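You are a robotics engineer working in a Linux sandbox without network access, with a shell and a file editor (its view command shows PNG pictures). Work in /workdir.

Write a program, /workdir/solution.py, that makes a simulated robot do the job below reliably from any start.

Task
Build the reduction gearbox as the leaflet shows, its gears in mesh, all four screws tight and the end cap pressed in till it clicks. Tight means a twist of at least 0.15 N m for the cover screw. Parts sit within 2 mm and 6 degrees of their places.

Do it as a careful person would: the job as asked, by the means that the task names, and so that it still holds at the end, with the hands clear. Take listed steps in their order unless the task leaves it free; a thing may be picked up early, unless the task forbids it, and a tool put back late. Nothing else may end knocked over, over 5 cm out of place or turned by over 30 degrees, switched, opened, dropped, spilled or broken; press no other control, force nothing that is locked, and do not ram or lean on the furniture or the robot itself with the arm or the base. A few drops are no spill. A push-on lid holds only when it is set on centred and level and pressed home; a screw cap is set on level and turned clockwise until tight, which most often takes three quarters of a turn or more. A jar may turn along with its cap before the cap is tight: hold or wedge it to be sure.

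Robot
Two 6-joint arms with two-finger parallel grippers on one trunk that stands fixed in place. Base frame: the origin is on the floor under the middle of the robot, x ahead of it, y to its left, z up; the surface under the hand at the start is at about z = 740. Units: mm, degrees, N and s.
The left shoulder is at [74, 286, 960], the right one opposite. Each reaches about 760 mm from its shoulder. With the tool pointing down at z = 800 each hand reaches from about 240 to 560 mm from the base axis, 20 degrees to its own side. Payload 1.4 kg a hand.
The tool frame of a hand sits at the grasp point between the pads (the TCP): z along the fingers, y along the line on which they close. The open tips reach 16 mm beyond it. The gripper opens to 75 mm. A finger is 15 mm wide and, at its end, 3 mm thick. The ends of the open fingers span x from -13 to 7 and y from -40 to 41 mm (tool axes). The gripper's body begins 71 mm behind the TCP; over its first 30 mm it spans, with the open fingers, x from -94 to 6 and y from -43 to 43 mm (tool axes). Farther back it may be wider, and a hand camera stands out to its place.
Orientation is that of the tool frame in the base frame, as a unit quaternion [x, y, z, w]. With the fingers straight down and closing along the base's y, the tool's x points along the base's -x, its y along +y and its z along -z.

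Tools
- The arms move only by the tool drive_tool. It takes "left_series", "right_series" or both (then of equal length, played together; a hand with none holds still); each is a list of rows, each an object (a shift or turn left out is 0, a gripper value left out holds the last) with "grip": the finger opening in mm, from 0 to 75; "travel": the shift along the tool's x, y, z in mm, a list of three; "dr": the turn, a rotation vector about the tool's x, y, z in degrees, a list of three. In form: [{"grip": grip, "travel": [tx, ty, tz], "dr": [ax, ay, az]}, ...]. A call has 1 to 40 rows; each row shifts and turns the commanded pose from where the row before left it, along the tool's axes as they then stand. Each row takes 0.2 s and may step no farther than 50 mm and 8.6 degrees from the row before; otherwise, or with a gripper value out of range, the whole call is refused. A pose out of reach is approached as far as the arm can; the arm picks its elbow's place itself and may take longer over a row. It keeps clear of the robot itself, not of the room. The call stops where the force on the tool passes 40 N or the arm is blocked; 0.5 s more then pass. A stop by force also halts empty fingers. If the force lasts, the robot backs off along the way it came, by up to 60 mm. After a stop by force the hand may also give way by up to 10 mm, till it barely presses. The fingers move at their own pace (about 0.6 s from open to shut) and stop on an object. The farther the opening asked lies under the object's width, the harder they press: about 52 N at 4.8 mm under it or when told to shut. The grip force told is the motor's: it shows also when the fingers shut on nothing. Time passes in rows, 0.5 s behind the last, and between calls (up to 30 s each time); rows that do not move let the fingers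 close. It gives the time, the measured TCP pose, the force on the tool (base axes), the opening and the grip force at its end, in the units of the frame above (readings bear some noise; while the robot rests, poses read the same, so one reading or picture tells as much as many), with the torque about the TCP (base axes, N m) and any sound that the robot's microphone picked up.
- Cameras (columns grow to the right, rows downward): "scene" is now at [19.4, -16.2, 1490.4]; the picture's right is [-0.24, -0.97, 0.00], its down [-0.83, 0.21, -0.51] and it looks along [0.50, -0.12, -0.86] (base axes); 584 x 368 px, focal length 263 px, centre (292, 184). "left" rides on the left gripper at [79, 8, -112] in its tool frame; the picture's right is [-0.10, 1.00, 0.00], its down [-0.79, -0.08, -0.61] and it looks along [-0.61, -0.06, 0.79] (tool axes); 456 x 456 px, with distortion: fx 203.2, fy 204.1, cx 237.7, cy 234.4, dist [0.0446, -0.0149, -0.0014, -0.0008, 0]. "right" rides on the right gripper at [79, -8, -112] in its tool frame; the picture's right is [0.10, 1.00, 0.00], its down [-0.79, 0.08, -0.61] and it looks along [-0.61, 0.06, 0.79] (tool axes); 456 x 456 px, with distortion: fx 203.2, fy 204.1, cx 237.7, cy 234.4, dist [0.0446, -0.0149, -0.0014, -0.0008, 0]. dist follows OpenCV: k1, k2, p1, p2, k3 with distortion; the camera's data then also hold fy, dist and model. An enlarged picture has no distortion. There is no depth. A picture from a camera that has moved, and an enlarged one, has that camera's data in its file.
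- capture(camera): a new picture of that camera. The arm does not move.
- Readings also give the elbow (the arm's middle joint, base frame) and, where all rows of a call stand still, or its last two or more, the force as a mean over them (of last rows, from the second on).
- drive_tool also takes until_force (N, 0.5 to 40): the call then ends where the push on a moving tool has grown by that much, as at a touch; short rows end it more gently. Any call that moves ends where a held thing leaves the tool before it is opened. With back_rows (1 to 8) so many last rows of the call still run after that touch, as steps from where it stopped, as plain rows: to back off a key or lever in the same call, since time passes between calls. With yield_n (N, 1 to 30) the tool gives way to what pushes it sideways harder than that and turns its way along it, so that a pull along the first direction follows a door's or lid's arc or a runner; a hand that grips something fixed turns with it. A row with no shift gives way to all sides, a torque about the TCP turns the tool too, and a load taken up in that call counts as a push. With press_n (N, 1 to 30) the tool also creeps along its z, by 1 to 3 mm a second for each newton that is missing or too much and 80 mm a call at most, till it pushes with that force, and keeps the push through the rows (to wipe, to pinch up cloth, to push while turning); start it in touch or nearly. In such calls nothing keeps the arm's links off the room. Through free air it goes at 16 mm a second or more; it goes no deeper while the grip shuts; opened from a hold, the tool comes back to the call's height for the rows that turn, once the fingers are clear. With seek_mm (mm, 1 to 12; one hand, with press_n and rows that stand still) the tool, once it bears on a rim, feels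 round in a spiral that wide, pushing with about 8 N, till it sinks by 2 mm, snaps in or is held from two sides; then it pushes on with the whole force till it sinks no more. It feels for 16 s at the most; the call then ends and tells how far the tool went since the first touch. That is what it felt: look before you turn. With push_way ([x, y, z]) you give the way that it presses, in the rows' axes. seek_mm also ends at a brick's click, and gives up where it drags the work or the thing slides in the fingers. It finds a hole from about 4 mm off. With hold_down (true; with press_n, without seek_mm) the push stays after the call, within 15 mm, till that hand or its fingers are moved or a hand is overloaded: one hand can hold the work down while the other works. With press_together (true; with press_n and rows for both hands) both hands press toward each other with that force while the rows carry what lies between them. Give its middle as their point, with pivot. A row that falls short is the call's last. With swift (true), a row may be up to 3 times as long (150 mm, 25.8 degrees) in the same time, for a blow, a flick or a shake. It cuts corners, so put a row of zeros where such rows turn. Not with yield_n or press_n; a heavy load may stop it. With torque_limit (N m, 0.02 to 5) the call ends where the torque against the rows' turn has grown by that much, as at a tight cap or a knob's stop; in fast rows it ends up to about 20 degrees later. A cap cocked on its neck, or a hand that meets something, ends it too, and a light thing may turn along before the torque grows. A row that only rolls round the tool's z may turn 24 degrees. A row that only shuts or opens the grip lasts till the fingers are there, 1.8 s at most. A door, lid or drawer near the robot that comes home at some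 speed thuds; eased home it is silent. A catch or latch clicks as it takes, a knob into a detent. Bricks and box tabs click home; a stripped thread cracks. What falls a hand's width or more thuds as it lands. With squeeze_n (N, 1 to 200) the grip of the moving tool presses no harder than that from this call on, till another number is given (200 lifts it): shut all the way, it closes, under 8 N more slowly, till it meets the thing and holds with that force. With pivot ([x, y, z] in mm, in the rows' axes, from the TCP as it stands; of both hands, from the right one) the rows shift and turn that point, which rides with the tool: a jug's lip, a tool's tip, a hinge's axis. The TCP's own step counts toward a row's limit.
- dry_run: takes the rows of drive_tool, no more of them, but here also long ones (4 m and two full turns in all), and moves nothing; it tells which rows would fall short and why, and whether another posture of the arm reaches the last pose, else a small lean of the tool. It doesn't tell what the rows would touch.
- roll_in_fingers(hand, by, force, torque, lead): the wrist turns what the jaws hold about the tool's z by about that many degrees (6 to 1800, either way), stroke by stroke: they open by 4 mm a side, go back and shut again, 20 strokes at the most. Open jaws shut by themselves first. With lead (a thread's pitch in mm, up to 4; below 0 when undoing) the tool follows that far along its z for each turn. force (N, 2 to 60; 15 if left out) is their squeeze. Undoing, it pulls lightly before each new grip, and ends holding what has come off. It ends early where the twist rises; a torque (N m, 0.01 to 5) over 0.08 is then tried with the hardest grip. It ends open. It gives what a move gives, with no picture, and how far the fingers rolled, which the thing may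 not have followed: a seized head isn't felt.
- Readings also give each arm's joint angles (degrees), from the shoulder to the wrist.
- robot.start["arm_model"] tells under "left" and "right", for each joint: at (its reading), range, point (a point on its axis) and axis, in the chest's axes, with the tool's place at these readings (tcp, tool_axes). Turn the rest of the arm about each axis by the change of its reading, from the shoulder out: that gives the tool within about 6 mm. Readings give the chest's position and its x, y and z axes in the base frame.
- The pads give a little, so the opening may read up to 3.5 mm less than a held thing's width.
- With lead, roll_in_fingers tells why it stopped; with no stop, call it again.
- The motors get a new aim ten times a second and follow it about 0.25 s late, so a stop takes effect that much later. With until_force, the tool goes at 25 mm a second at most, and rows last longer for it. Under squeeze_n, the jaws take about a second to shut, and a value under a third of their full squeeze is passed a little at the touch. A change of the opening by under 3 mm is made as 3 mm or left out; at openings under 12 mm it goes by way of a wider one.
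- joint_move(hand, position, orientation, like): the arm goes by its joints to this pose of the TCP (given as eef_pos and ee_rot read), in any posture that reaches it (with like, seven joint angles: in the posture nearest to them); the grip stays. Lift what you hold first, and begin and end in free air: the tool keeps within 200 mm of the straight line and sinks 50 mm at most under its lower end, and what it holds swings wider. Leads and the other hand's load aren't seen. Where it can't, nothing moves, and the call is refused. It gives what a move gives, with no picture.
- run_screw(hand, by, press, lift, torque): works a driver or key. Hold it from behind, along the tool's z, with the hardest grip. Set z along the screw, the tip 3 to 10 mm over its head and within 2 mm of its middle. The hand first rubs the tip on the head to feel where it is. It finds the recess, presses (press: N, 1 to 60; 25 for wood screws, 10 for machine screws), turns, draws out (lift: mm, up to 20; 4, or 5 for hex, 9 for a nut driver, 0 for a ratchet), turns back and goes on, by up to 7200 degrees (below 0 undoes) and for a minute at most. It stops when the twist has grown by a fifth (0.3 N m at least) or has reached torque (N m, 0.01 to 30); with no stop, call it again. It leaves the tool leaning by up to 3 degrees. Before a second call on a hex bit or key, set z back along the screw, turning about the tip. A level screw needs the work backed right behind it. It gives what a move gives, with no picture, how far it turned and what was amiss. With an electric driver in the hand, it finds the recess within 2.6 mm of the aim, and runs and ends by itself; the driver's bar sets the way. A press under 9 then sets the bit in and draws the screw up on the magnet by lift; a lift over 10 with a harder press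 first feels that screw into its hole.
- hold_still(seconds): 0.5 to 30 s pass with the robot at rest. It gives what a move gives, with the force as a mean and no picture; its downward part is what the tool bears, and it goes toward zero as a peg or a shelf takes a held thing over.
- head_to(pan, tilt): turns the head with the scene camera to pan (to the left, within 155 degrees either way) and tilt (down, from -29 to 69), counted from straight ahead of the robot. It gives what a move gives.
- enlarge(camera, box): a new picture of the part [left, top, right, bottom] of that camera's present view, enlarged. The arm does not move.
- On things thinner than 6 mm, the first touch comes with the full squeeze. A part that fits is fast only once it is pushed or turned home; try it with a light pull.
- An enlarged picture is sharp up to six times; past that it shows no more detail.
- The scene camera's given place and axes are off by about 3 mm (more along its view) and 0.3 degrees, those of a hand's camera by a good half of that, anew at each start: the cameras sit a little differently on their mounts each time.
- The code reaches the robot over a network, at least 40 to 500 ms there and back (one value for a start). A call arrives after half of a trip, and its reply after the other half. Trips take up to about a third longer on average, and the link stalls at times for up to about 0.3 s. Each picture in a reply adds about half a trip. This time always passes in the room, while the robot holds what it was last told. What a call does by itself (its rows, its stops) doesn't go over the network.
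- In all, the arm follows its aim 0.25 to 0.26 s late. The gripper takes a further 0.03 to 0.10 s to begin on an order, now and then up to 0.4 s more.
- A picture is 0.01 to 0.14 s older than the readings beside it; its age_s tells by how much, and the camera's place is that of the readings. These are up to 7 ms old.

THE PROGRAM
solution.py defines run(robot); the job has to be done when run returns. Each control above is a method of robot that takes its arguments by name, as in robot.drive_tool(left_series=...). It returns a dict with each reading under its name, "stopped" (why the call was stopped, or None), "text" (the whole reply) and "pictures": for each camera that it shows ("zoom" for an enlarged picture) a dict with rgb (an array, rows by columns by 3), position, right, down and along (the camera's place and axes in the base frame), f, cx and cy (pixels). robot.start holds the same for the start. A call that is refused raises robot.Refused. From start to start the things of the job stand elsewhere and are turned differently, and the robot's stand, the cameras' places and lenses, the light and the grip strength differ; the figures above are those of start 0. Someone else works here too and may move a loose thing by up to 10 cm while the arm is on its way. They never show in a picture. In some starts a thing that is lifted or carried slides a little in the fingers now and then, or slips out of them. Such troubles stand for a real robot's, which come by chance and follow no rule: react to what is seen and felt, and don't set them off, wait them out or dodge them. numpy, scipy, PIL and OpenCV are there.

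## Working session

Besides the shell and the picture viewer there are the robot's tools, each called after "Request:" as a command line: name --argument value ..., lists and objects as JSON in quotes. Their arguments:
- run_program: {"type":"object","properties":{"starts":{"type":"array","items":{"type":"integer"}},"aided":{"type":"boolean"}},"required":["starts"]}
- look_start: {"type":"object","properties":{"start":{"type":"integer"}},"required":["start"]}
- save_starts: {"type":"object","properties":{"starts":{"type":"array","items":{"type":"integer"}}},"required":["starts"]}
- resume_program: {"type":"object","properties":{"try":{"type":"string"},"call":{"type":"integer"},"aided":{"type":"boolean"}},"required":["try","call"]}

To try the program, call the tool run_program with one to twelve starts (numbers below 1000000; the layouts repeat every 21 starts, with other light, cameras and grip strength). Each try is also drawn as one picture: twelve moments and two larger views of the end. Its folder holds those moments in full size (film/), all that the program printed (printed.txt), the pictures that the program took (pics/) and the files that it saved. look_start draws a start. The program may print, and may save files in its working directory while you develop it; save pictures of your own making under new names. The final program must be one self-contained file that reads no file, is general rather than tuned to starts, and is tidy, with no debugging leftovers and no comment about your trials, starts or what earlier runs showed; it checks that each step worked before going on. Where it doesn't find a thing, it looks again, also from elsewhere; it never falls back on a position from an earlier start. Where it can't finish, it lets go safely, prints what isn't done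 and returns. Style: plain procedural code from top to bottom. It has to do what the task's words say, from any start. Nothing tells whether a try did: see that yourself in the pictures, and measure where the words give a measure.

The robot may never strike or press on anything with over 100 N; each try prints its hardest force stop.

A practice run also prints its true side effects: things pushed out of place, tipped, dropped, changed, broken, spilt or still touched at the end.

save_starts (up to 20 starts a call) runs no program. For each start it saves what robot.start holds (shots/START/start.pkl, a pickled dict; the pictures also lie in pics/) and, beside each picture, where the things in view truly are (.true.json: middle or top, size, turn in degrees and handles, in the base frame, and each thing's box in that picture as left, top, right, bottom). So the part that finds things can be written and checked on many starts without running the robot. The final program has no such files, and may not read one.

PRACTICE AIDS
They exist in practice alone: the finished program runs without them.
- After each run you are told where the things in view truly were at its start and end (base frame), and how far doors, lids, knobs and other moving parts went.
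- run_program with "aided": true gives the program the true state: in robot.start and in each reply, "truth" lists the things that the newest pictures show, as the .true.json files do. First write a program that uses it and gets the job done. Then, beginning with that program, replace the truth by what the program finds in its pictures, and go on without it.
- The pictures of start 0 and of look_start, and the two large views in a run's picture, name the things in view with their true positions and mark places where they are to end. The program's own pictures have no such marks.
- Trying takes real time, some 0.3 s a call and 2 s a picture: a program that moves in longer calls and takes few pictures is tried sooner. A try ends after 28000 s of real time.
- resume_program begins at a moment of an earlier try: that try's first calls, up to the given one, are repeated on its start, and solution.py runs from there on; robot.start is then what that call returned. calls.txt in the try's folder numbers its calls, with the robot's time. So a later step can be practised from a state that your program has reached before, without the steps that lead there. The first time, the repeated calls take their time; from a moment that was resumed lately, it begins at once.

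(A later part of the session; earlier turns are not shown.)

```bash
cd /workdir && ls runs/034_start104/pics | sed -n '1,400p' | awk -F_ '$1>=300 && $1<=324' | tr '\n' ' '; cat show.py | head -60; awk '/STEP 9/{f=1} f' runs/034_start106/log.txt | head -32 | cut -c1-200
```

```text
300_zoom.json 300_zoom.png 301_zoom.json 301_zoom.png 303_zoom.json 303_zoom.png 306_zoom.json 306_zoom.png 308_zoom.json 308_zoom.png 314_zoom.json 314_zoom.png 315_zoom.json 315_zoom.png 319_zoom.json 319_zoom.png 321_zoom.json 321_zoom.png 323_zoom.json 323_zoom.png "python show.py RUNDIR n1 n2 ... : overlays the best fits of these calls' pictures -> v/a.png"
from dev import *
import os
def files(run):
    ns=[int(l.split()[0]) for l in open(run+'/calls.txt') if 'enlarge' in l];fs=sorted(glob.glob(run+'/pics/*_zoom.png'),key=lambda f:int(os.path.basename(f).split('_')[0]))
    return dict(zip(ns[::-1],fs[::-1]))
def model(m):
    if isinstance(m,list): state['built']=m;return gearbox_shape()
    return m
def overlay(run,n,k=1,F=None):
    F=F if F is not None else pickle.load(open(run+'/fits.pkl','rb'))
    f=files(run)[n]
    rgb=cv2.imread(f)[:,:,::-1].astype('f4');mine=[x for x in F if x[0]==n];best={}
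    for x in mine:
        key=x[1] if isinstance(x[1],str) else 'other'
        if key not in best or x[6]>=best[key][6]-.03: best[key]=x
    if not mine: im=cv2.resize((255*(rgb[:,:,::-1]/255)**.7).astype('u1'),None,fx=k,fy=k)
    else:
        x=mine[0];view=dict(rgb=rgb,pose=x[2],f=x[3],centre=x[4],free=np.ones(rgb.shape[:2],'f4'),floor=-np.inf)
        im=draw(view,[(model(b[1]),b[5]) for b in best.values()],k)
    cv2.putText(im,'%d '%n+' '.join('%s %.2f'%(key,b[6]) for key,b in best.items()),(4,14),0,.5,(255,255,255),1,cv2.LINE_AA)
    return im
if __name__=='__main__':
    ims=[];k=1;cols=4
    for a in sys.argv[1:]:
        if a[0]=='k': k=float(a[1:])
        elif a[0]=='c': cols=int(a[1:])
        elif '_' in a: run=glob.glob('runs/'+a.replace('_','_start'))[0]
        elif '-' in a:
            lo,hi=map(int,a.split('-'));ims+=[overlay(run,n,k) for n in range(lo,hi+1) if n in files(run)]
        else: ims.append(overlay(run,int(a),k))
    mont(ims,'v/a.png',cols,1)
[329 537s] ==== STEP 9 bearing
[329 537s]  plan bearing [515. 471. 740.] lean 0 left cost 0.10 final w 28 gap 6 tilts 10 10 0.2s
[329 537s]  PICK bearing left
[331 544s]    look l bearing q 1.00 [-1.   1.3 -1.5  0.2 -0.  -0. ]
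[333 546s]    look l bearing q 1.00 [-0.6  1.   0.1  0.2  0.1 -0. ]
[335 547s]    look l bearing q 1.00 [-0.   0.5  0.2  0.1 -0.  -0. ]
[337 548s]    look l bearing q 1.00 [-0.2  0.6  0.2  0.1  0.   0. ]
[339 551s]   picked 26.6 53.2 [ 0.6 -0.  -0.6  0.  -0.3 -0.2]
[341 555s]    look l bearing q 0.93 [ 0.3 -0.  -0.7 -0.2 -0.3  0. ]
[342 555s]    look l gearbox q 0.84 [ 1.5  1.8  0.8  0.1 -0.5  0.4]
[343 555s]    look l gearbox q 0.86 [ 0.1 -0.8  1.  -0.5 -0.3 -0.3]
[345 562s]    look l gearbox q 0.87 [ 0.2  0.5  0.9 -0.5 -0.3 -0. ]
[345 562s]   aligned 40 [ 0.24 -0.99 39.78] lean 0.2
[346 562s]    look l gearbox q 0.82 [ 0.2 -0.5  0.8 -0.5 -0.3 -0. ]
[348 568s]    look l gearbox q 0.93 [-0.1  0.6  1.3  0.5 -0.1  0.4]
[348 568s]   aligned 16 [-0.48  0.41 17.37] lean 1.0
[349 572s]   sink 9 ok [-0.62  1.01 10.26] lean 0.5 [-2.4, 0.8, 2.7]
[349 572s]   let go 26.6
[352 574s]    look l gearbox q 0.91 [ 0.  -1.4  1.5  0.8 -0.2 -0.4]
[353 574s]    look l bearing q 1.00 [ 0.3  0.4 -4.6 15.   8.7 -0. ]
[353 574s]   INSPECT bearing [ 0.03  1.34 61.91] lean 17.4
[353 574s] TROUBLE the bearing has missed its seat < ['require', 'install', 'f', 'persist', 'run', 'run']
[360 583s]  SURVEY 12s yaw -23.2 bea[424  96]L17 hou[425  96] bea[716 403] cap[536 -54] scr[ 345 -180] scr[ 287 -216]L76 scr[314 -58]L78 scr[ 342 -222]
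[360 583s]  plan bearing [424.  97. 802.] lean 17 left cost inf final w 28 gap 6 tilts -8 0 0.2s
[360 583s] TROUBLE the bearing can't be grasped where it lies < ['require', 'fetch', 'install', 'f', 'persist', 'run']
[366 583s]  SURVEY 11s yaw -23.1 bea[424  96]L17 hou[425  96] bea[716 403] cap[536 -54] scr[ 345 -180] scr[ 287 -216]L76 scr[314 -58]L78 scr[ 342 -222]
[366 583s]  plan bearing [424.  97. 802.] lean 17 left cost inf final w 28 gap 6 tilts -8 0 0.3s
[366 583s] TROUBLE the bearing can't be grasped where it lies < ['require', 'fetch', 'install', 'f', 'persist', 'run']
[372 583s]  SURVEY 12s yaw -23.2 bea[424  96]L17 hou[425  96] bea[716 403] cap[536 -54] scr[ 345 -180] scr[ 287 -216]L76 scr[314 -58]L78 scr[ 342 -222]
[372 583s]  plan bearing [424.  97. 802.] lean 17 left cost inf final w 28 gap 6 tilts -8 0 0.2s
[372 583s] TROUBLE the bearing can't be grasped where it lies < ['require', 'fetch', 'install', 'f', 'persist', 'run']
[378 583s]  SURVEY 12s yaw -23.2 bea[424  96]L17 hou[425  96] bea[716 403] cap[536 -54] scr[ 345 -180] scr[ 287 -216]L76 scr[314 -58]L78 scr[ 342 -222]
```

```bash
cd /workdir && for d in runs/034_start* runs/033_start*; do echo "== $d"; awk '/STEP 9 /{f=1} /STEP 10 /{f=0} f' $d/log.txt | grep -E "sink|INSPECT|WIGGLE|strain" | cut -c1-150; done
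```

```text
== runs/034_start101
[435 724s]   sink 9 ok [ 0.12 -0.21  9.55] lean 0.1 [0.4, 0.5, 0.6]
[439 726s]   INSPECT bearing [-0.66  0.26 58.32] lean 7.8
[446 743s]    strain [-0. -0. -2.  0.  0.  0.] at [429.  -54.  829.4] aim-here [-0.2 -0.9 -7.9] -0.0 F [0.0, 0.3, 0.8] open 18.8
[447 744s]    strain [-0. -0. -7.  0.  0.  0.] at [427.6 -55.1 821.2] aim-here [1.2 0.3 0.3] -0.0 F [0.0, 0.4, 1.7] open 18.8
[452 748s]   INSPECT bearing [-0.28 -0.01 54.48] lean 0.3
== runs/034_start104
[304 447s]   sink 9 ok [ 0.54 -0.75 10.03] lean 0.2 [0.5, 0.9, 1.7]
[309 450s]   INSPECT bearing [-0.41 -1.14 61.82] lean 14.0
[316 466s]    strain [-0. -0. -2.  0.  0.  0.] at [ 366.  -151.7  833.6] aim-here [  1.2   0.6 -11.7] 0.1 F [-0.5, 0.8, 0.7] open 18.6
[317 468s]    strain [-0. -0. -7.  0.  0.  0.] at [ 366.2 -149.9  825.3] aim-here [ 1.1 -1.2 -3.4] -0.0 F [-3.4, 2.9, 6.5] open 18.6
[323 472s]   INSPECT bearing [-0.99 -1.56 58.52] lean 20.2
== runs/034_start106
[349 572s]   sink 9 ok [-0.62  1.01 10.26] lean 0.5 [-2.4, 0.8, 2.7]
[353 574s]   INSPECT bearing [ 0.03  1.34 61.91] lean 17.4
== runs/034_start107
[328 644s]   sink 9 ok [ 0.11 -0.14  9.47] lean 0.1 [-1.3, -1.3, 1.4]
[332 647s]   INSPECT bearing [-0.23 -0.1  54.23] lean 0.3
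[339 668s]    strain [-0. -0. -2.  0.  0.  0.] at [496.6  12.1 826.6] aim-here [-0.3 -1.2 -5.6] 0.1 F [-6.0, 3.8, 0.2] open 18.7
[340 670s]    strain [-0. -0. -7.  0.  0.  0.] at [494.6  12.9 819.9] aim-here [ 1.8 -2.   1.1] 0.2 F [0.2, -0.9, 5.4] open 18.7
[345 675s]   INSPECT bearing [-0.14 -0.22 54.03] lean 0.2
== runs/034_start109
[385 676s]   sink 9 ok [-0.86  1.02  8.91] lean 0.1 [-0.1, -0.5, 1.9]
[390 679s]   INSPECT bearing [-0.3   0.39 61.38] lean 12.1
[397 702s]    strain [-0. -0. -2.  0.  0.  0.] at [ 418.6 -159.   831. ] aim-here [  0.5   0.1 -10.4] -0.1 F [0.7, 0.1, 1.0] open 18.7
[398 703s]    strain [-0. -0. -7.  0.  0.  0.] at [ 420.1 -157.7  820.7] aim-here [-0.9 -1.3 -0.1] -0.2 F [0.1, -0.8, 0.3] open 18.7
[403 708s]   INSPECT bearing [-0.25  0.1  54.35] lean 0.4
== runs/034_start110
[415 760s]   sink 9 ok [0.63 0.44 8.44] lean 0.3 [-1.6, 1.5, 2.4]
[419 763s]   INSPECT bearing [ 0.09 -0.46 56.71] lean 10.7
[426 782s]    strain [-0. -0. -2.  0.  0.  0.] at [468.4 -13.6 828. ] aim-here [ 0.8 -0.2 -6.6] 0.0 F [1.4, -0.1, 1.2] open 18.4
[427 784s]    strain [-0. -0. -7.  0.  0.  0.] at [467.3 -13.1 820.7] aim-here [ 1.9 -0.8  0.8] 0.1 F [0.9, 0.1, 2.7] open 18.4
[432 788s]   INSPECT bearing [ 0.31 -0.14 53.73] lean 0.3
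== runs/034_start111
[361 709s]   sink 9 ok [ 0.71 -0.12  9.85] lean 0.3 [2.4, -4.4, 2.6]
[365 712s]   INSPECT bearing [ 0.16 -0.05 54.02] lean 0.1
[373 744s]    strain [-0. -0. -2.  0.  0.  0.] at [ 435.8 -115.1  826.5] aim-here [-0.4  0.2 -6.3] 0.2 F [-0.8, 0.5, 0.7] open 19.3
[374 746s]    strain [-0. -0. -7.  0.  0.  0.] at [ 436.  -115.9  819.5] aim-here [-0.6  1.   0.7] 0.3 F [2.4, 0.6, 5.5] open 19.3
[379 750s]   INSPECT bearing [-0.04  0.35 54.67] lean 0.4
== runs/034_start113
[320 548s]   sink 9 ok [ 0.36 -1.06  9.91] lean 0.2 [0.3, 0.0, 1.8]
[324 550s]   INSPECT bearing [ 0.25  0.15 54.48] lean 0.2
[331 568s]    strain [-0. -0. -2.  0.  0.  0.] at [428.3  34.2 826.9] aim-here [ 0.7 -0.3 -6.2] 0.2 F [-2.6, 2.3, 1.4] open 19.4
[332 570s]    strain [-0. -0. -7.  0.  0.  0.] at [428.8  33.5 821. ] aim-here [ 0.2  0.4 -0.3] 0.2 F [-2.6, 1.4, 5.5] open 19.4
[337 574s]   INSPECT bearing [ 0.12  0.15 54.96] lean 0.4
== runs/034_start114
[412 860s]   sink 9 ok [0.97 0.15 9.25] lean 0.4 [3.0, -2.6, 3.2]
[416 863s]   INSPECT bearing [-0.85  0.05 60.99] lean 11.7
[423 888s]    strain [-0. -0. -2.  0.  0.  0.] at [474.6 -10.9 829.1] aim-here [ 0.4 -0.1 -7.4] 0.1 F [2.1, -2.2, -0.4] open 19.4
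[424 890s]    strain [-0. -0. -7.  0.  0.  0.] at [473.5 -10.1 820.5] aim-here [ 1.6 -0.9  1.1] 0.1 F [0.0, -0.6, 2.8] open 19.4
[429 895s]   INSPECT bearing [-0.42 -0.02 53.89] lean 0.2
== runs/034_start115
[397 665s]   sink 9 ok [ 0.63 -0.55  9.92] lean 0.2 [-0.6, -0.7, -0.4]
[402 667s]   INSPECT bearing [ 0.37 -0.53 56.33] lean 10.1
[409 684s]    strain [-0. -0. -2.  0.  0.  0.] at [450.7 -25.6 828. ] aim-here [ 0.4 -0.4 -6.2] -0.0 F [-1.4, 1.4, 0.5] open 18.7
[410 686s]    strain [-0. -0. -7.  0.  0.  0.] at [449.6 -24.7 820.4] aim-here [ 1.5 -1.2  1.4] -0.1 F [1.3, 0.1, 4.3] open 18.7
[415 690s]   INSPECT bearing [ 0.37 -0.09 54.27] lean 0.4
== runs/034_start116
== runs/034_start117
[333 601s]   sink 9 ok [-0.34  0.49 11.05] lean 0.5 [0.8, -0.7, 0.3]
[337 604s]   INSPECT bearing [ 0.18 -0.45 54.65] lean 0.5
[344 621s]    strain [-0. -0. -2.  0.  0.  0.] at [ 383.9 -129.7  827.1] aim-here [ 0.7  0.  -5.9] 0.0 F [0.2, -0.3, 0.0] open 18.5
[345 623s]    strain [-0. -0. -7.  0.  0.  0.] at [ 381.9 -127.2  820. ] aim-here [ 2.7 -2.4  1.2] 0.0 F [0.7, -1.8, 5.3] open 18.5
[350 627s]   INSPECT bearing [-0.45 -0.49 54.43] lean 0.6
== runs/033_start100
[377 598s]   sink 9 ok [ 0.93 -0.94 11.28] lean 0.2 [-3.0, 1.9, 0.8]
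[381 600s]   INSPECT bearing [-0.07  0.52 57.48] lean 7.2
[388 610s]    strain [-0. -0. -2.  0.  0.  0.] at [488.1  19.  826.5] aim-here [-0.1  0.2 -6.4] 0.2 F [1.4, -0.5, 1.2] open 19.4
[389 612s]    strain [-0. -0. -7.  0.  0.  0.] at [487.1  20.2 819.4] aim-here [ 0.9 -1.1  0.6] 0.2 F [2.6, -2.9, 6.6] open 19.4
[394 616s]   INSPECT bearing [ 0.16  0.64 54.88] lean 0.6
== runs/033_start101
== runs/033_start103
[371 598s]   sink 9 ok [0.41 0.15 9.46] lean 0.2 [0.9, 0.4, 2.3]
[375 601s]   INSPECT bearing [ 0.5   0.58 55.18] lean 0.5
[382 610s]    strain [-0. -0. -2.  0.  0.  0.] at [466.4 -59.  826.7] aim-here [ 0.1 -0.5 -6.7] -0.0 F [0.5, -0.7, 1.1] open 19.5
[383 611s]    strain [-0. -0. -7.  0.  0.  0.] at [465.4 -57.9 819.6] aim-here [ 1.1 -1.7  0.4] -0.1 F [1.7, -1.5, 7.6] open 19.5
[388 616s]   INSPECT bearing [-0.47 -0.39 54.37] lean 0.1
== runs/033_start106
[365 563s]   sink 9 ok [-0.13  0.32 10.55] lean 0.3 [3.9, -2.6, 6.2]
[369 566s]   INSPECT bearing [-0.94  0.13 59.78] lean 8.0
[376 575s]    strain [-0. -0. -2.  0.  0.  0.] at [414.6  98.  826.5] aim-here [ 0.3  0.1 -7.2] 0.0 F [-0.1, -0.3, 1.7] open 18.7
[377 576s]    strain [-0. -0. -7.  0.  0.  0.] at [415.4  98.7 819.3] aim-here [-0.5 -0.6 -0.1] -0.1 F [0.5, -0.3, 5.8] open 18.7
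[382 580s]   INSPECT bearing [-0.48  0.08 55.09] lean 0.3
== runs/033_start107
== runs/033_start108
[351 535s]   sink 9 ok [ 0.13 -0.21  8.98] lean 0.1 [0.6, -1.3, -0.2]
[355 537s]   INSPECT bearing [ 0.05  1.06 57.15] lean 7.9
[362 548s]    strain [-0. -0. -2.  0.  0.  0.] at [463.7 -62.4 827.6] aim-here [-0.6 -0.7 -6.8] -0.0 F [-0.6, 0.4, 0.2] open 18.5
[363 550s]    strain [-0. -0. -7.  0.  0.  0.] at [461.9 -60.6 819.5] aim-here [ 1.2 -2.5  1.3] -0.2 F [0.8, -1.1, 4.1] open 18.5
[368 554s]   INSPECT bearing [-0.39  0.37 54.38] lean 0.1
== runs/033_start109
[357 590s]   sink 9 ok [ 0.86 -1.01 10.56] lean 0.1 [0.7, 0.1, 0.9]
[410 699s]   sink 9 ok [ 0.88 -0.25 10.91] lean 0.2 [-2.5, 2.4, 0.4]
[414 701s]   INSPECT bearing [ 0.05  0.26 62.61] lean 0.4
[422 724s]    strain [-0. -0. -2.  0.  0.  0.] at [ 418.3 -157.8  831.2] aim-here [ -0.9   0.  -10.6] 0.0 F [-0.8, -0.3, 1.2] open 18.7
[423 726s]    strain [-0. -0. -7.  0.  0.  0.] at [ 418.  -156.7  826.7] aim-here [-0.6 -1.1 -6.2] -0.1 F [4.4, 0.3, 15.0] open 18.7
[428 731s]   INSPECT bearing [-0.15  0.02 62.63] lean 0.2
[459 807s]    strain [-0. -0. -2.  0.  0.  0.] at [ 416.3 -156.3  829.8] aim-here [ 0.7 -0.8 -9.7] 0.1 F [1.4, 1.0, -0.7] open 19.4
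[460 808s]    strain [-0. -0. -7.  0.  0.  0.] at [ 416.4 -156.7  826.1] aim-here [ 0.6 -0.4 -6. ] 0.1 F [3.1, 1.0, 17.6] open 19.4
[465 813s]   INSPECT bearing [-0.4   0.11 62.94] lean 0.4
[496 886s]    strain [-0. -0. -2.  0.  0.  0.] at [ 418.3 -159.4  830.9] aim-here [  0.    0.6 -10.3] -0.2 F [1.7, 1.6, 0.0] open 19.0
[497 888s]    strain [-0. -0. -7.  0.  0.  0.] at [ 418.  -159.7  826.5] aim-here [ 0.4  1.  -5.9] -0.4 F [-0.8, 0.4, 17.2] open 19.0
[502 892s]   INSPECT bearing [-0.11  0.17 62.34] lean 0.3
[533 965s]    strain [-0. -0. -2.  0.  0.  0.] at [ 417.1 -157.5  829.5] aim-here [-0.2  0.5 -9.8] -0.1 F [0.6, -0.7, 0.1] open 18.7
[534 967s]    strain [-0. -0. -7.  0.  0.  0.] at [ 416.6 -157.9  825.4] aim-here [ 0.4  0.9 -5.7] -0.1 F [1.6, -1.3, 19.4] open 18.7
[539 971s]   INSPECT bearing [-0.24  0.18 62.91] lean 0.5
[570 1043s]    strain [-0. -0. -2.  0.  0.  0.] at [ 415.6 -160.3  830.8] aim-here [  1.4   0.  -10. ] -0.1 F [-0.9, 0.4, 1.4] open 19.4
[571 1045s]    strain [-0. -0. -7.  0.  0.  0.] at [ 415.5 -160.4  826. ] aim-here [ 1.5  0.1 -5.2] -0.1 F [-2.2, -0.8, 21.1] open 19.4
[576 1050s]   INSPECT bearing [ 0.24  0.36 61.98] lean 0.2
== runs/033_start110
[498 862s]   sink 9 ok [-0.31  0.19 11.62] lean 0.1 [-2.6, -2.0, -0.2]
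```

```bash
cd /workdir && python lg.py 034_109 11 | cut -c1-250 | head -80
```

```text
##### 034_109
[446 808s] STEP 11 screw |11:T |1:T [525 962s] STEP 12 screw
  [525 962s] plan screw [ 456. -392. 743.] lean 76 left cost inf final w 13 gap 6 tilts -76 0 0.5s
  [529 973s] look r screw q 0.51 [ 0.3 -0.1 7.6 -2.3 0.5 0. ]
  [531 974s] look r screw q 0.37 None
  [531 974s] TROUBLE the screw isn't where it was <locate,pick,fetch,f
  [538 978s] SCAN gearbox screw
  [541 1000s] look r screw q 0.15 None
  [542 1000s] look r screw q 0.18 None
  [542 1000s] TROUBLE the screw isn't seen in its seat <inspect,search_gearbox,f
  [544 1000s] look r screw q 0.42 None
  [544 1000s] scanned []
  [544 1000s] plan screw [ 457. -392. 743.] lean 76 left cost inf final w 13 gap 6 tilts -76 0 0.4s |12:T |1:T
[627 1183s] STEP 13 screw
  [627 1183s] plan screw [ 457. -392. 743.] lean 76 left cost inf final w 13 gap 6 tilts -76 0 0.7s
  [627 1183s] SNATCH [ 457. -392. 743.] cost 5.10 right 24.000000000000004 [ 12. -1. 16. -119. -119. -16.] [ 352. -528.]
  [627 1183s] RAKE plan [ 457. -392. 743.] cost 8.47 right [19. 5. 0.] tilt 20
  [629 1195s] REPLAN
  [629 1195s] plan screw [ 438. -381. 743.] lean 78 left cost inf final w 13 gap 6 tilts -78 0 0.6s
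  [629 1195s] SNATCH [ 438. -381. 743.] cost 6.09 right 24.62406698189367 [ 11. -1. 16. -166. -54. -22.] [ 358. -538.]
  [629 1195s] RAKE plan [ 438. -381. 743.] cost 9.32 right [10. 17. 0.] tilt 30
  [631 1203s] REPLAN
  [631 1203s] plan screw [ 456. -392. 744.] lean 79 left cost inf final w 13 gap 6 tilts -79 0 0.6s
  [631 1203s] SNATCH [ 456. -392. 743.] cost 5.11 right 24.000000000000004 [ 12. -1. 16. -119. -119. -16.] [ 352. -528.]
  [631 1203s] RAKE plan [ 456. -392. 743.] cost 8.47 right [19. 5. 0.] tilt 20
  [635 1212s] look r screw q 0.00 None
  [635 1212s] TROUBLE the screw isn't where it was <locate,pick,fetch,f
  [642 1219s] SCAN gearbox screw
  [645 1241s] look r screw q 0.18 None
  [646 1241s] look r screw q 0.18 None
  [646 1241s] TROUBLE the screw isn't seen in its seat <inspect,search_gearbox,f
  [648 1241s] look r screw q 0.14 None
  [648 1241s] scanned []
  [648 1241s] SCAN screw
  [665 1294s] scanned []
  [665 1294s] TROUBLE no screw is found <f
  [672 1301s] plan screw [ 456. -392. 743.] lean 76 left cost inf final w 13 gap 6 tilts -76 0 0.4s
  [676 1324s] look r screw q 0.46 [ 1.9 -1.9 5.9 -7.9 -1.3 1.9]
  [678 1325s] look r screw q 0.44 None
  [678 1325s] TROUBLE the screw isn't where it was <locate,pick,fetch,f
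  [685 1330s] SCAN gearbox screw
  [688 1352s] look r screw q 0.22 None
  [689 1352s] look r screw q 0.24 None
  [689 1352s] TROUBLE the screw isn't seen in its seat <inspect,search_gearbox,f
  [691 1352s] look r screw q 0.17 None
  [691 1352s] scanned []
  [691 1352s] SCAN screw
  [708 1406s] scanned [array([ 457., -392., 743.])]
  [708 1406s] plan screw [ 457. -392. 743.] lean 76 left cost inf final w 13 gap 6 tilts -76 0 0.8s
  [708 1406s] SNATCH [ 457. -392. 743.] cost 6.10 right 24.000000000000004 [ 12. -1. 16. -119. -119. -16.] [ 352. -528.]
  [708 1406s] RAKE plan [ 457. -392. 743.] cost 8.47 right [19. 5. 0.] tilt 20
  [713 1425s] look r screw q 0.00 None
  [713 1425s] TROUBLE the screw isn't where it was <locate,pick,fetch,f
  [720 1432s] SCAN gearbox screw
  [723 1455s] look r screw q 0.22 None
  [724 1455s] look r screw q 0.25 None
  [724 1455s] TROUBLE the screw isn't seen in its seat <inspect,search_gearbox,f
  [726 1455s] look r screw q 0.19 None
  [726 1455s] scanned []
  [726 1455s] SCAN screw
  [743 1512s] scanned []
  [743 1512s] TROUBLE no screw is found <f
  [750 1519s] plan screw [ 456. -392. 743.] lean 76 left cost inf final w 13 gap 6 tilts -76 0 0.5s
  [750 1519s] plan screw [ 336. -392. 743.] lean 76 right cost 3.46 final w 13 gap 6 tilts 34 -42 2.2s
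  [752 1544s] look r screw q 0.52 [ 1. 2.7 1.4 -0.2 2.3 0. ]
  [754 1546s] look r screw q 0.46 [ 1.3 -1.4 4.3 -7.4 -0.8 1.6]
  [756 1548s] look r screw q 0.46 [-0.2 -0.2 0.9 0.7 -0.4 0. ]
  [758 1550s] look r screw q 0.40 None
  [758 1550s] TROUBLE the screw isn't where it was <locate,pick,fetch,f
  [765 1554s] SCAN gearbox screw
  [768 1586s] look r screw q 0.20 None
  [769 1586s] look r screw q 0.23 None
  [769 1586s] TROUBLE the screw isn't seen in its seat <inspect,search_gearbox,f
  [771 1586s] look r screw q 0.15 None
  [771 1586s] scanned []
  [771 1586s] SCAN screw
  [788 1639s] scanned [array([ 456., -392., 743.])]
  [788 1639s] plan screw [ 456. -392. 743.] lean 76 left cost inf final w 13 gap 6 tilts -76 0 0.5s
  [788 1639s] SNATCH [ 456. -392. 743.] cost 7.10 right 24.000000000000004 [ 12. -1. 16. -119. -119. -16.] [ 352. -528.]
  [788 1639s] RAKE plan [ 456. -392. 743.] cost 8.47 right [19. 5. 0.] tilt 20
```

```bash
cd /workdir && python lg.py 034_116 0 | cut -c1-250 | head -90
```

```text
##### 034_116
[2 1s] STEP 0
  [20 50s] SLIDE plan housing right 7.8 [ 486. -191.] -> [406. -71.] yaw 88 -> 88 w 11 at [-0. 42.] tilt 0 ['bearing', 'cluster'] 2.9s
  [31 81s] SET DOWN [298. -75. 740.] lean 0
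  [37 90s] SLIDE plan housing right 5.8 [ 486. -191.] -> [406. -71.] yaw 88 -> 88 w 11 at [-0. 42.] tilt 0 ['bearing'] 3.0s
  [45 104s] SET DOWN [ 308. -456. 740.] lean 0
  [51 116s] SLIDE plan housing right 3.8 [ 486. -191.] -> [406. -71.] yaw 88 -> 88 w 11 at [-0. 42.] tilt 0 [] 2.8s
[96 222s] STEP 1 bearing [124 270s] STEP 2 bearing
  [135 284s] look r gearbox q 0.00 None
  [135 284s] TROUBLE the gearbox isn't seen where it was <look_at_gearbox,insert,f
  [135 284s] SET DOWN [ 474. -239. 740.] lean 0
[166 339s] STEP 3 bearing [189 375s] STEP 4 output
  [216 419s] WIGGLE from [-1.6 0.8 3.1]
  [218 427s] WIGGLE from [-0.9 1.9 5.7]
  [220 434s] sink -1 BLOCKED [-2.96 0.36 15.22] lean 0.6 [-2.4, 2.5, -2.9]
[237 454s] STEP 5 cluster
  [237 454s] SCAN cluster
  [254 497s] scanned []
  [254 497s] TROUBLE no cluster is found <f
  [261 504s] SCAN gearbox cluster
  [264 524s] look r cluster q 0.22 None
  [265 524s] look r cluster q 0.32 None
  [265 524s] TROUBLE the cluster isn't seen in its seat <inspect,search_gearbox,f
  [265 524s] scanned []
  [265 524s] SCAN cluster
  [283 575s] scanned []
  [283 575s] TROUBLE no cluster is found <f
  [290 582s] SCAN gearbox cluster
  [293 605s] look r cluster q 0.22 None
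  [294 605s] look r cluster q 0.34 None
  [294 605s] TROUBLE the cluster isn't seen in its seat <inspect,search_gearbox,f
  [294 605s] scanned []
  [294 605s] SCAN cluster
  [312 657s] scanned []
  [312 657s] TROUBLE no cluster is found <f
  [319 664s] SCAN gearbox cluster
  [322 684s] look r cluster q 0.24 None
  [323 684s] look r cluster q 0.31 None
  [323 684s] TROUBLE the cluster isn't seen in its seat <inspect,search_gearbox,f
  [323 684s] scanned []
  [323 684s] SCAN cluster
  [341 736s] scanned []
  [341 736s] TROUBLE no cluster is found <f
  [348 743s] SCAN gearbox cluster
  [351 766s] look r cluster q 0.21 None
  [352 766s] look r cluster q 0.32 None
  [352 766s] TROUBLE the cluster isn't seen in its seat <inspect,search_gearbox,f
  [352 766s] scanned []
  [352 766s] SCAN cluster
  [370 817s] scanned []
  [370 817s] TROUBLE no cluster is found <f
  [377 824s] SCAN gearbox cluster
  [380 846s] look r cluster q 0.22 None
  [381 846s] look r cluster q 0.31 None
  [381 846s] TROUBLE the cluster isn't seen in its seat <inspect,search_gearbox,f
  [381 846s] scanned []
  [381 846s] SCAN cluster
  [399 897s] scanned []
  [399 897s] TROUBLE no cluster is found <f
  [406 904s] SCAN gearbox cluster
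  [409 926s] look r cluster q 0.23 None
  [410 926s] look r cluster q 0.29 None
  [410 926s] TROUBLE the cluster isn't seen in its seat <inspect,search_gearbox,f
  [410 926s] scanned []
  [410 926s] SCAN cluster
  [428 979s] scanned []
  [428 979s] TROUBLE no cluster is found <f
  [435 986s] SCAN gearbox cluster
  [438 1007s] look r cluster q 0.21 None
  [439 1007s] look r cluster q 0.34 None
  [439 1007s] TROUBLE the cluster isn't seen in its seat <inspect,search_gearbox,f
  [439 1007s] scanned []
  [439 1007s] SCAN cluster
  [457 1059s] scanned []
  [457 1059s] TROUBLE no cluster is found <f
  [464 1066s] SCAN gearbox cluster
  [467 1086s] look r cluster q 0.26 None
  [468 1086s] look r cluster q 0.33 None
  [468 1086s] TROUBLE the cluster isn't seen in its seat <inspect,search_gearbox,f
  [468 1086s] scanned []
  [468 1086s] SCAN cluster
  [486 1137s] scanned []
  [486 1137s] TROUBLE no cluster is found <f
  [487 1144s] END built 4 troubles 18
```

```bash
cd /workdir && python lg.py 034_114 0 | cut -c1-250 | head -90
```

```text
##### 034_114
[2 1s] STEP 0
  [30 79s] SLIDE plan housing right 9.7 [548. -82.] -> [468. -2.] yaw 90 -> 90 w 11 at [ 1. 42.] tilt 20 ['bearing', 'pinion', 'screw'] 4.3s
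  [37 118s] SET DOWN [484. 304. 740.] lean 0
  [43 129s] SLIDE plan housing right 7.7 [548. -82.] -> [468. -2.] yaw 90 -> 90 w 11 at [ 1. 42.] tilt 20 ['bearing', 'screw'] 3.9s
  [50 154s] SET DOWN [ 470. -542. 743.] lean 78
  [56 166s] SLIDE plan housing right 5.7 [548. -82.] -> [468. -2.] yaw 90 -> 90 w 11 at [ 1. 42.] tilt 20 ['bearing'] 3.9s
  [63 188s] SET DOWN [444. 510. 740.] lean 0
  [69 198s] SLIDE plan housing right 3.7 [548. -82.] -> [468. -2.] yaw 90 -> 90 w 11 at [ 1. 42.] tilt 20 [] 4.6s
[115 313s] STEP 1 bearing [137 351s] STEP 2 bearing [166 394s] STEP 3 bearing [192 426s] STEP 4 output [220 465s] STEP 5 cluster
  [243 508s] WIGGLE from [0.7 1.8 3.4]
  [245 516s] WIGGLE from [ 1.6 -0.2 3.7]
  [247 524s] WIGGLE from [3.6 1.8 6.4]
  [249 532s] sink -1 BLOCKED [-5.11 -1.51 12.99] lean 1.0 [-1.1, -1.0, -5.7]
[264 548s] STEP 6 pinion
  [289 591s] WIGGLE from [-0.4 -0.6 2.8]
  [291 599s] WIGGLE from [ 1.8 -1.4 3.3]
  [293 607s] WIGGLE from [ 1.8 -1. 5.7]
  [295 614s] sink -1 BLOCKED [-4.61 -1.21 13.61] lean 1.1 [0.9, -0.3, -2.3]
[308 629s] STEP 7 cover
  [308 629s] SLIDE plan cover right 7.2 [ 672. -428.] -> [ 632. -448.] yaw 59 -> 29 w 8.5 at [57. 14.] tilt 42 [] 3.8s
  [340 707s] HEARD thud, thud
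[356 725s] STEP 8 bearing [393 802s] STEP 9 bearing [429 895s] STEP 10 bearing [464 976s] STEP 11 screw
  [464 976s] plan screw [ 468. -179. 744.] lean 77 right cost 2.69 final w 13 gap 6 tilts 27 -50 2.0s
  [485 1039s] WIGGLE from [0.1 0.6 3. ] |11:T |1:T
[549 1175s] STEP 12 screw |12:T |1:T [619 1338s] STEP 13 screw
  [619 1338s] plan screw [ 499. -310. 743.] lean 79 right cost 4.02 stage [359. 79. 744.] lean 79 w 13 gap 6 tilts 14 14 2.0s
  [619 1338s] plan screw [ 472. -542. 743.] lean 79 right cost 4.02 stage [359. 79. 744.] lean 79 w 13 gap 6 tilts 14 14 2.1s
  [627 1360s] SET DOWN [359. 79. 744.] lean 79 |13:T |1:T
[715 1561s] STEP 14 screw
  [715 1561s] plan screw [ 499. -310. 743.] lean 79 right cost 4.39 stage [ 388. -500. 744.] lean 79 w 13 gap 6 tilts 14 14 2.1s
  [722 1587s] SET DOWN [ 388. -500. 744.] lean 79
  [735 1612s] HEARD thud
  [735 1612s] STOP stopped in row 6 (right hand): the held thing left the tool; the commanded pose is now the
  [735 1612s] TROUBLE stopped in row 6 (right hand): the held thing left the tool; the commanded pose is now the measured one <move,travel,insert,f
  [743 1616s] plan screw [ 423. -630. 744.] lean 79 right cost 4.11 stage [360. 86. 744.] lean 79 w 13 gap 6 tilts 14 14 1.8s
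  [751 1650s] SET DOWN [360. 86. 744.] lean 79 |11:T |1:T
[828 1827s] STEP 15 cap
  [864 1950s] HEARD snap
  [869 1967s] END built 15 troubles 1
```

```bash
cd /workdir && python show.py 034_109 529 531 635 676 678 752 754 758 c4; sed -n '/STEP 7 cover/,/STEP 8/p' runs/034_start114/log.txt | cut -c1-260; sed -n '/STEP 14 screw/,/TROUBLE/p' runs/034_start114/log.txt | cut -c1-260
```

```text
[308 629s] ==== STEP 7 cover
[308 629s]  SLIDE plan cover right 7.2 [ 672. -428.] -> [ 632. -448.] yaw 59 -> 29 w 8.5 at [57. 14.] tilt 42 [] 3.8s
[308 629s]  PICK cover right
[311 649s]    look r cover q 0.78 [-2.8 -1.  -0.3 -0.4  0.3 -0.2]
[313 651s]    look r cover q 0.95 [-0.   0.4 -0.2  0.   0.2 -0.2]
[315 654s]   picked 7.8 54.2 [-0.7 -0.  -0.2 -0.1 -0.2  0. ]
[315 654s]    strain [-0. -0.  0.  0.  0.  0.] at [ 689.5 -373.4  764.4] aim-here [-3.2 -7.5  0. ] -6.2 F [-3.6, -0.3, 2.5] open 7.8
[316 656s]    strain [-0.7 -0.3  0.   0.   0.  -0.1] at [ 689.5 -378.3  764.7] aim-here [-3.8 -7.7 -0.3] -6.1 F [-7.6, 1.4, -0.1] open 7.8
[317 657s]    strain [-1.2 -0.6  0.   0.   0.  -0.1] at [ 687.9 -384.5  764.7] aim-here [-4.4 -8.  -0.3] -6.0 F [1.2, 0.1, 1.3] open 7.8
[318 658s]    strain [-1.7 -1.2  0.   0.   0.  -0.1] at [ 686.  -390.8  765. ] aim-here [-5.4 -8.5 -0.6] -5.8 F [-0.9, 0.7, 1.9] open 7.8
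[319 659s]    strain [-2.1 -1.3  0.   0.   0.  -0. ] at [ 682.1 -398.9  765.3] aim-here [-6.5 -8.6 -0.9] -5.6 F [1.4, 0.1, 0.5] open 7.7
[321 662s]   let go 7.7
[330 671s]  SURVEY 12s yaw 89.2 hou[476 -14] cov[ 637 -443] bea[ 648 -274] bea[638 335] bea[448 508] cap[ 373 -151] scr[ 502 -268]L77 scr[ 463 -168]L77 scr[ 482 -549]L79 scr[ 511 -312]L79
[331 671s]    look s gearbox q 0.94 [ 0.1 -0.6  0.1  0.1  0.  -0. ]
[331 671s]  plan cover [ 637. -443.  740.] lean 0 right cost 2.20 final w 42 gap 6 tilts 35 35 0.1s
[331 671s]  PICK cover right
[333 694s]    look r cover q 0.92 [-1.5 -3.8 -0.9 -0.3  0.3  0.1]
[335 696s]    look r cover q 0.94 [-0.5  0.   0.1 -0.1  0.1 -0.1]
[337 698s]    look r cover q 0.93 [ 0.   0.2  0.4 -0.1 -0.1 -0. ]
[339 702s]   picked 41.5 53.5 [-0.7  0.  -1.1  0.   0.  -0. ]
[340 707s] HEARD thud, thud
[341 707s]    look r cover q 0.92 [ 0.8  0.  -0.5  0.1 -1.   0.2]
[342 707s]    look s cover q 0.93 [ 0.9  2.   1.  -0.2  0.2  0. ]
[344 710s]    look s cover q 0.89 [ 1.2  2.7  1.9 -0.1  0.1  0.1]
[344 710s]   aligned 50 [-0.83  0.51 49.91] lean 0.2
[345 710s]    look s cover q 0.90 [ 1.3  2.2  1.3 -0.1 -0.   0.2]
[347 714s]    look s cover q 0.94 [-0.8 -0.4 -1.  -0.4  0.1 -0.1]
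[349 716s]    look s cover q 0.94 [-1.2 -0.2 -1.  -0.2  0.1 -0.1]
[351 718s]    look s cover q 0.92 [-0.7 -0.2 -1.2 -0.3  0.1 -0.1]
[351 718s]   aligned 12 [-0.05 -0.11 10.98] lean 0.3
[352 720s]   sink 4 ok [ 0.29 -0.9   6.65] lean 0.2 [2.7, 1.4, -4.7]
[353 722s]   sink -1 ok [0.18 0.33 0.35] lean 0.2 [2.9, 0.6, -0.8]
[353 722s]   let go 41.5
[356 725s]    look r cover q 0.89 [ 0.3 -0.  -0.1 -0.1 -0.   0. ]
[356 725s]   INSPECT cover [ 1.29  0.57 50.48] lean 0.3
[356 725s] ==== STEP 8 bearing
[715 1561s] ==== STEP 14 screw
[715 1561s]  plan screw [ 499. -310.  743.] lean 79 right cost 4.39 stage [ 388. -500.  744.] lean 79 w 13 gap 6 tilts 14 14 2.1s
[715 1561s]  PICK screw right
[718 1581s]    look r screw q 0.93 [ 2.4 -2.4 -1.  -1.3  0.1  1.5]
[720 1583s]    look r screw q 0.82 [-0.5 -0.2 -0.1  0.7  0.3 -1.5]
[722 1587s]   picked 11.7 54.1 [ 0.4  0.   0.6 -0.3  0.2  0. ]
[722 1587s]  SET DOWN [ 388. -500.  744.] lean 79
[724 1592s]    look r screw q 0.71 [-0.6  0.2 -0.5  0.5  0.8 -0. ]
[726 1596s]   let go 11.7
[728 1599s]  plan screw [ 388. -500.  744.] lean 79 right cost 1.77 final w 13 gap 6 tilts -37 42 0.4s
[728 1599s]  PICK screw right
[730 1603s]    look r screw q 0.89 [ 2.3 -0.  -1.3 -0.3 -2.2  1.7]
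[732 1605s]    look r screw q 0.81 [-0.5  0.4 -0.6 -0.2 -0.2  1.8]
[734 1609s]   picked 11.6 53.8 [ 0.4  0.  -1.   0.1 -0.   0.2]
[735 1612s] HEARD thud
[735 1612s] STOP stopped in row 6 (right hand): the held thing left the tool; the commanded pose is now the
[735 1612s] TROUBLE stopped in row 6 (right hand): the held thing left the tool; the commanded pose is now the measured one < ['require', 'move', 'travel', 'insert', 'install', 'f']
```

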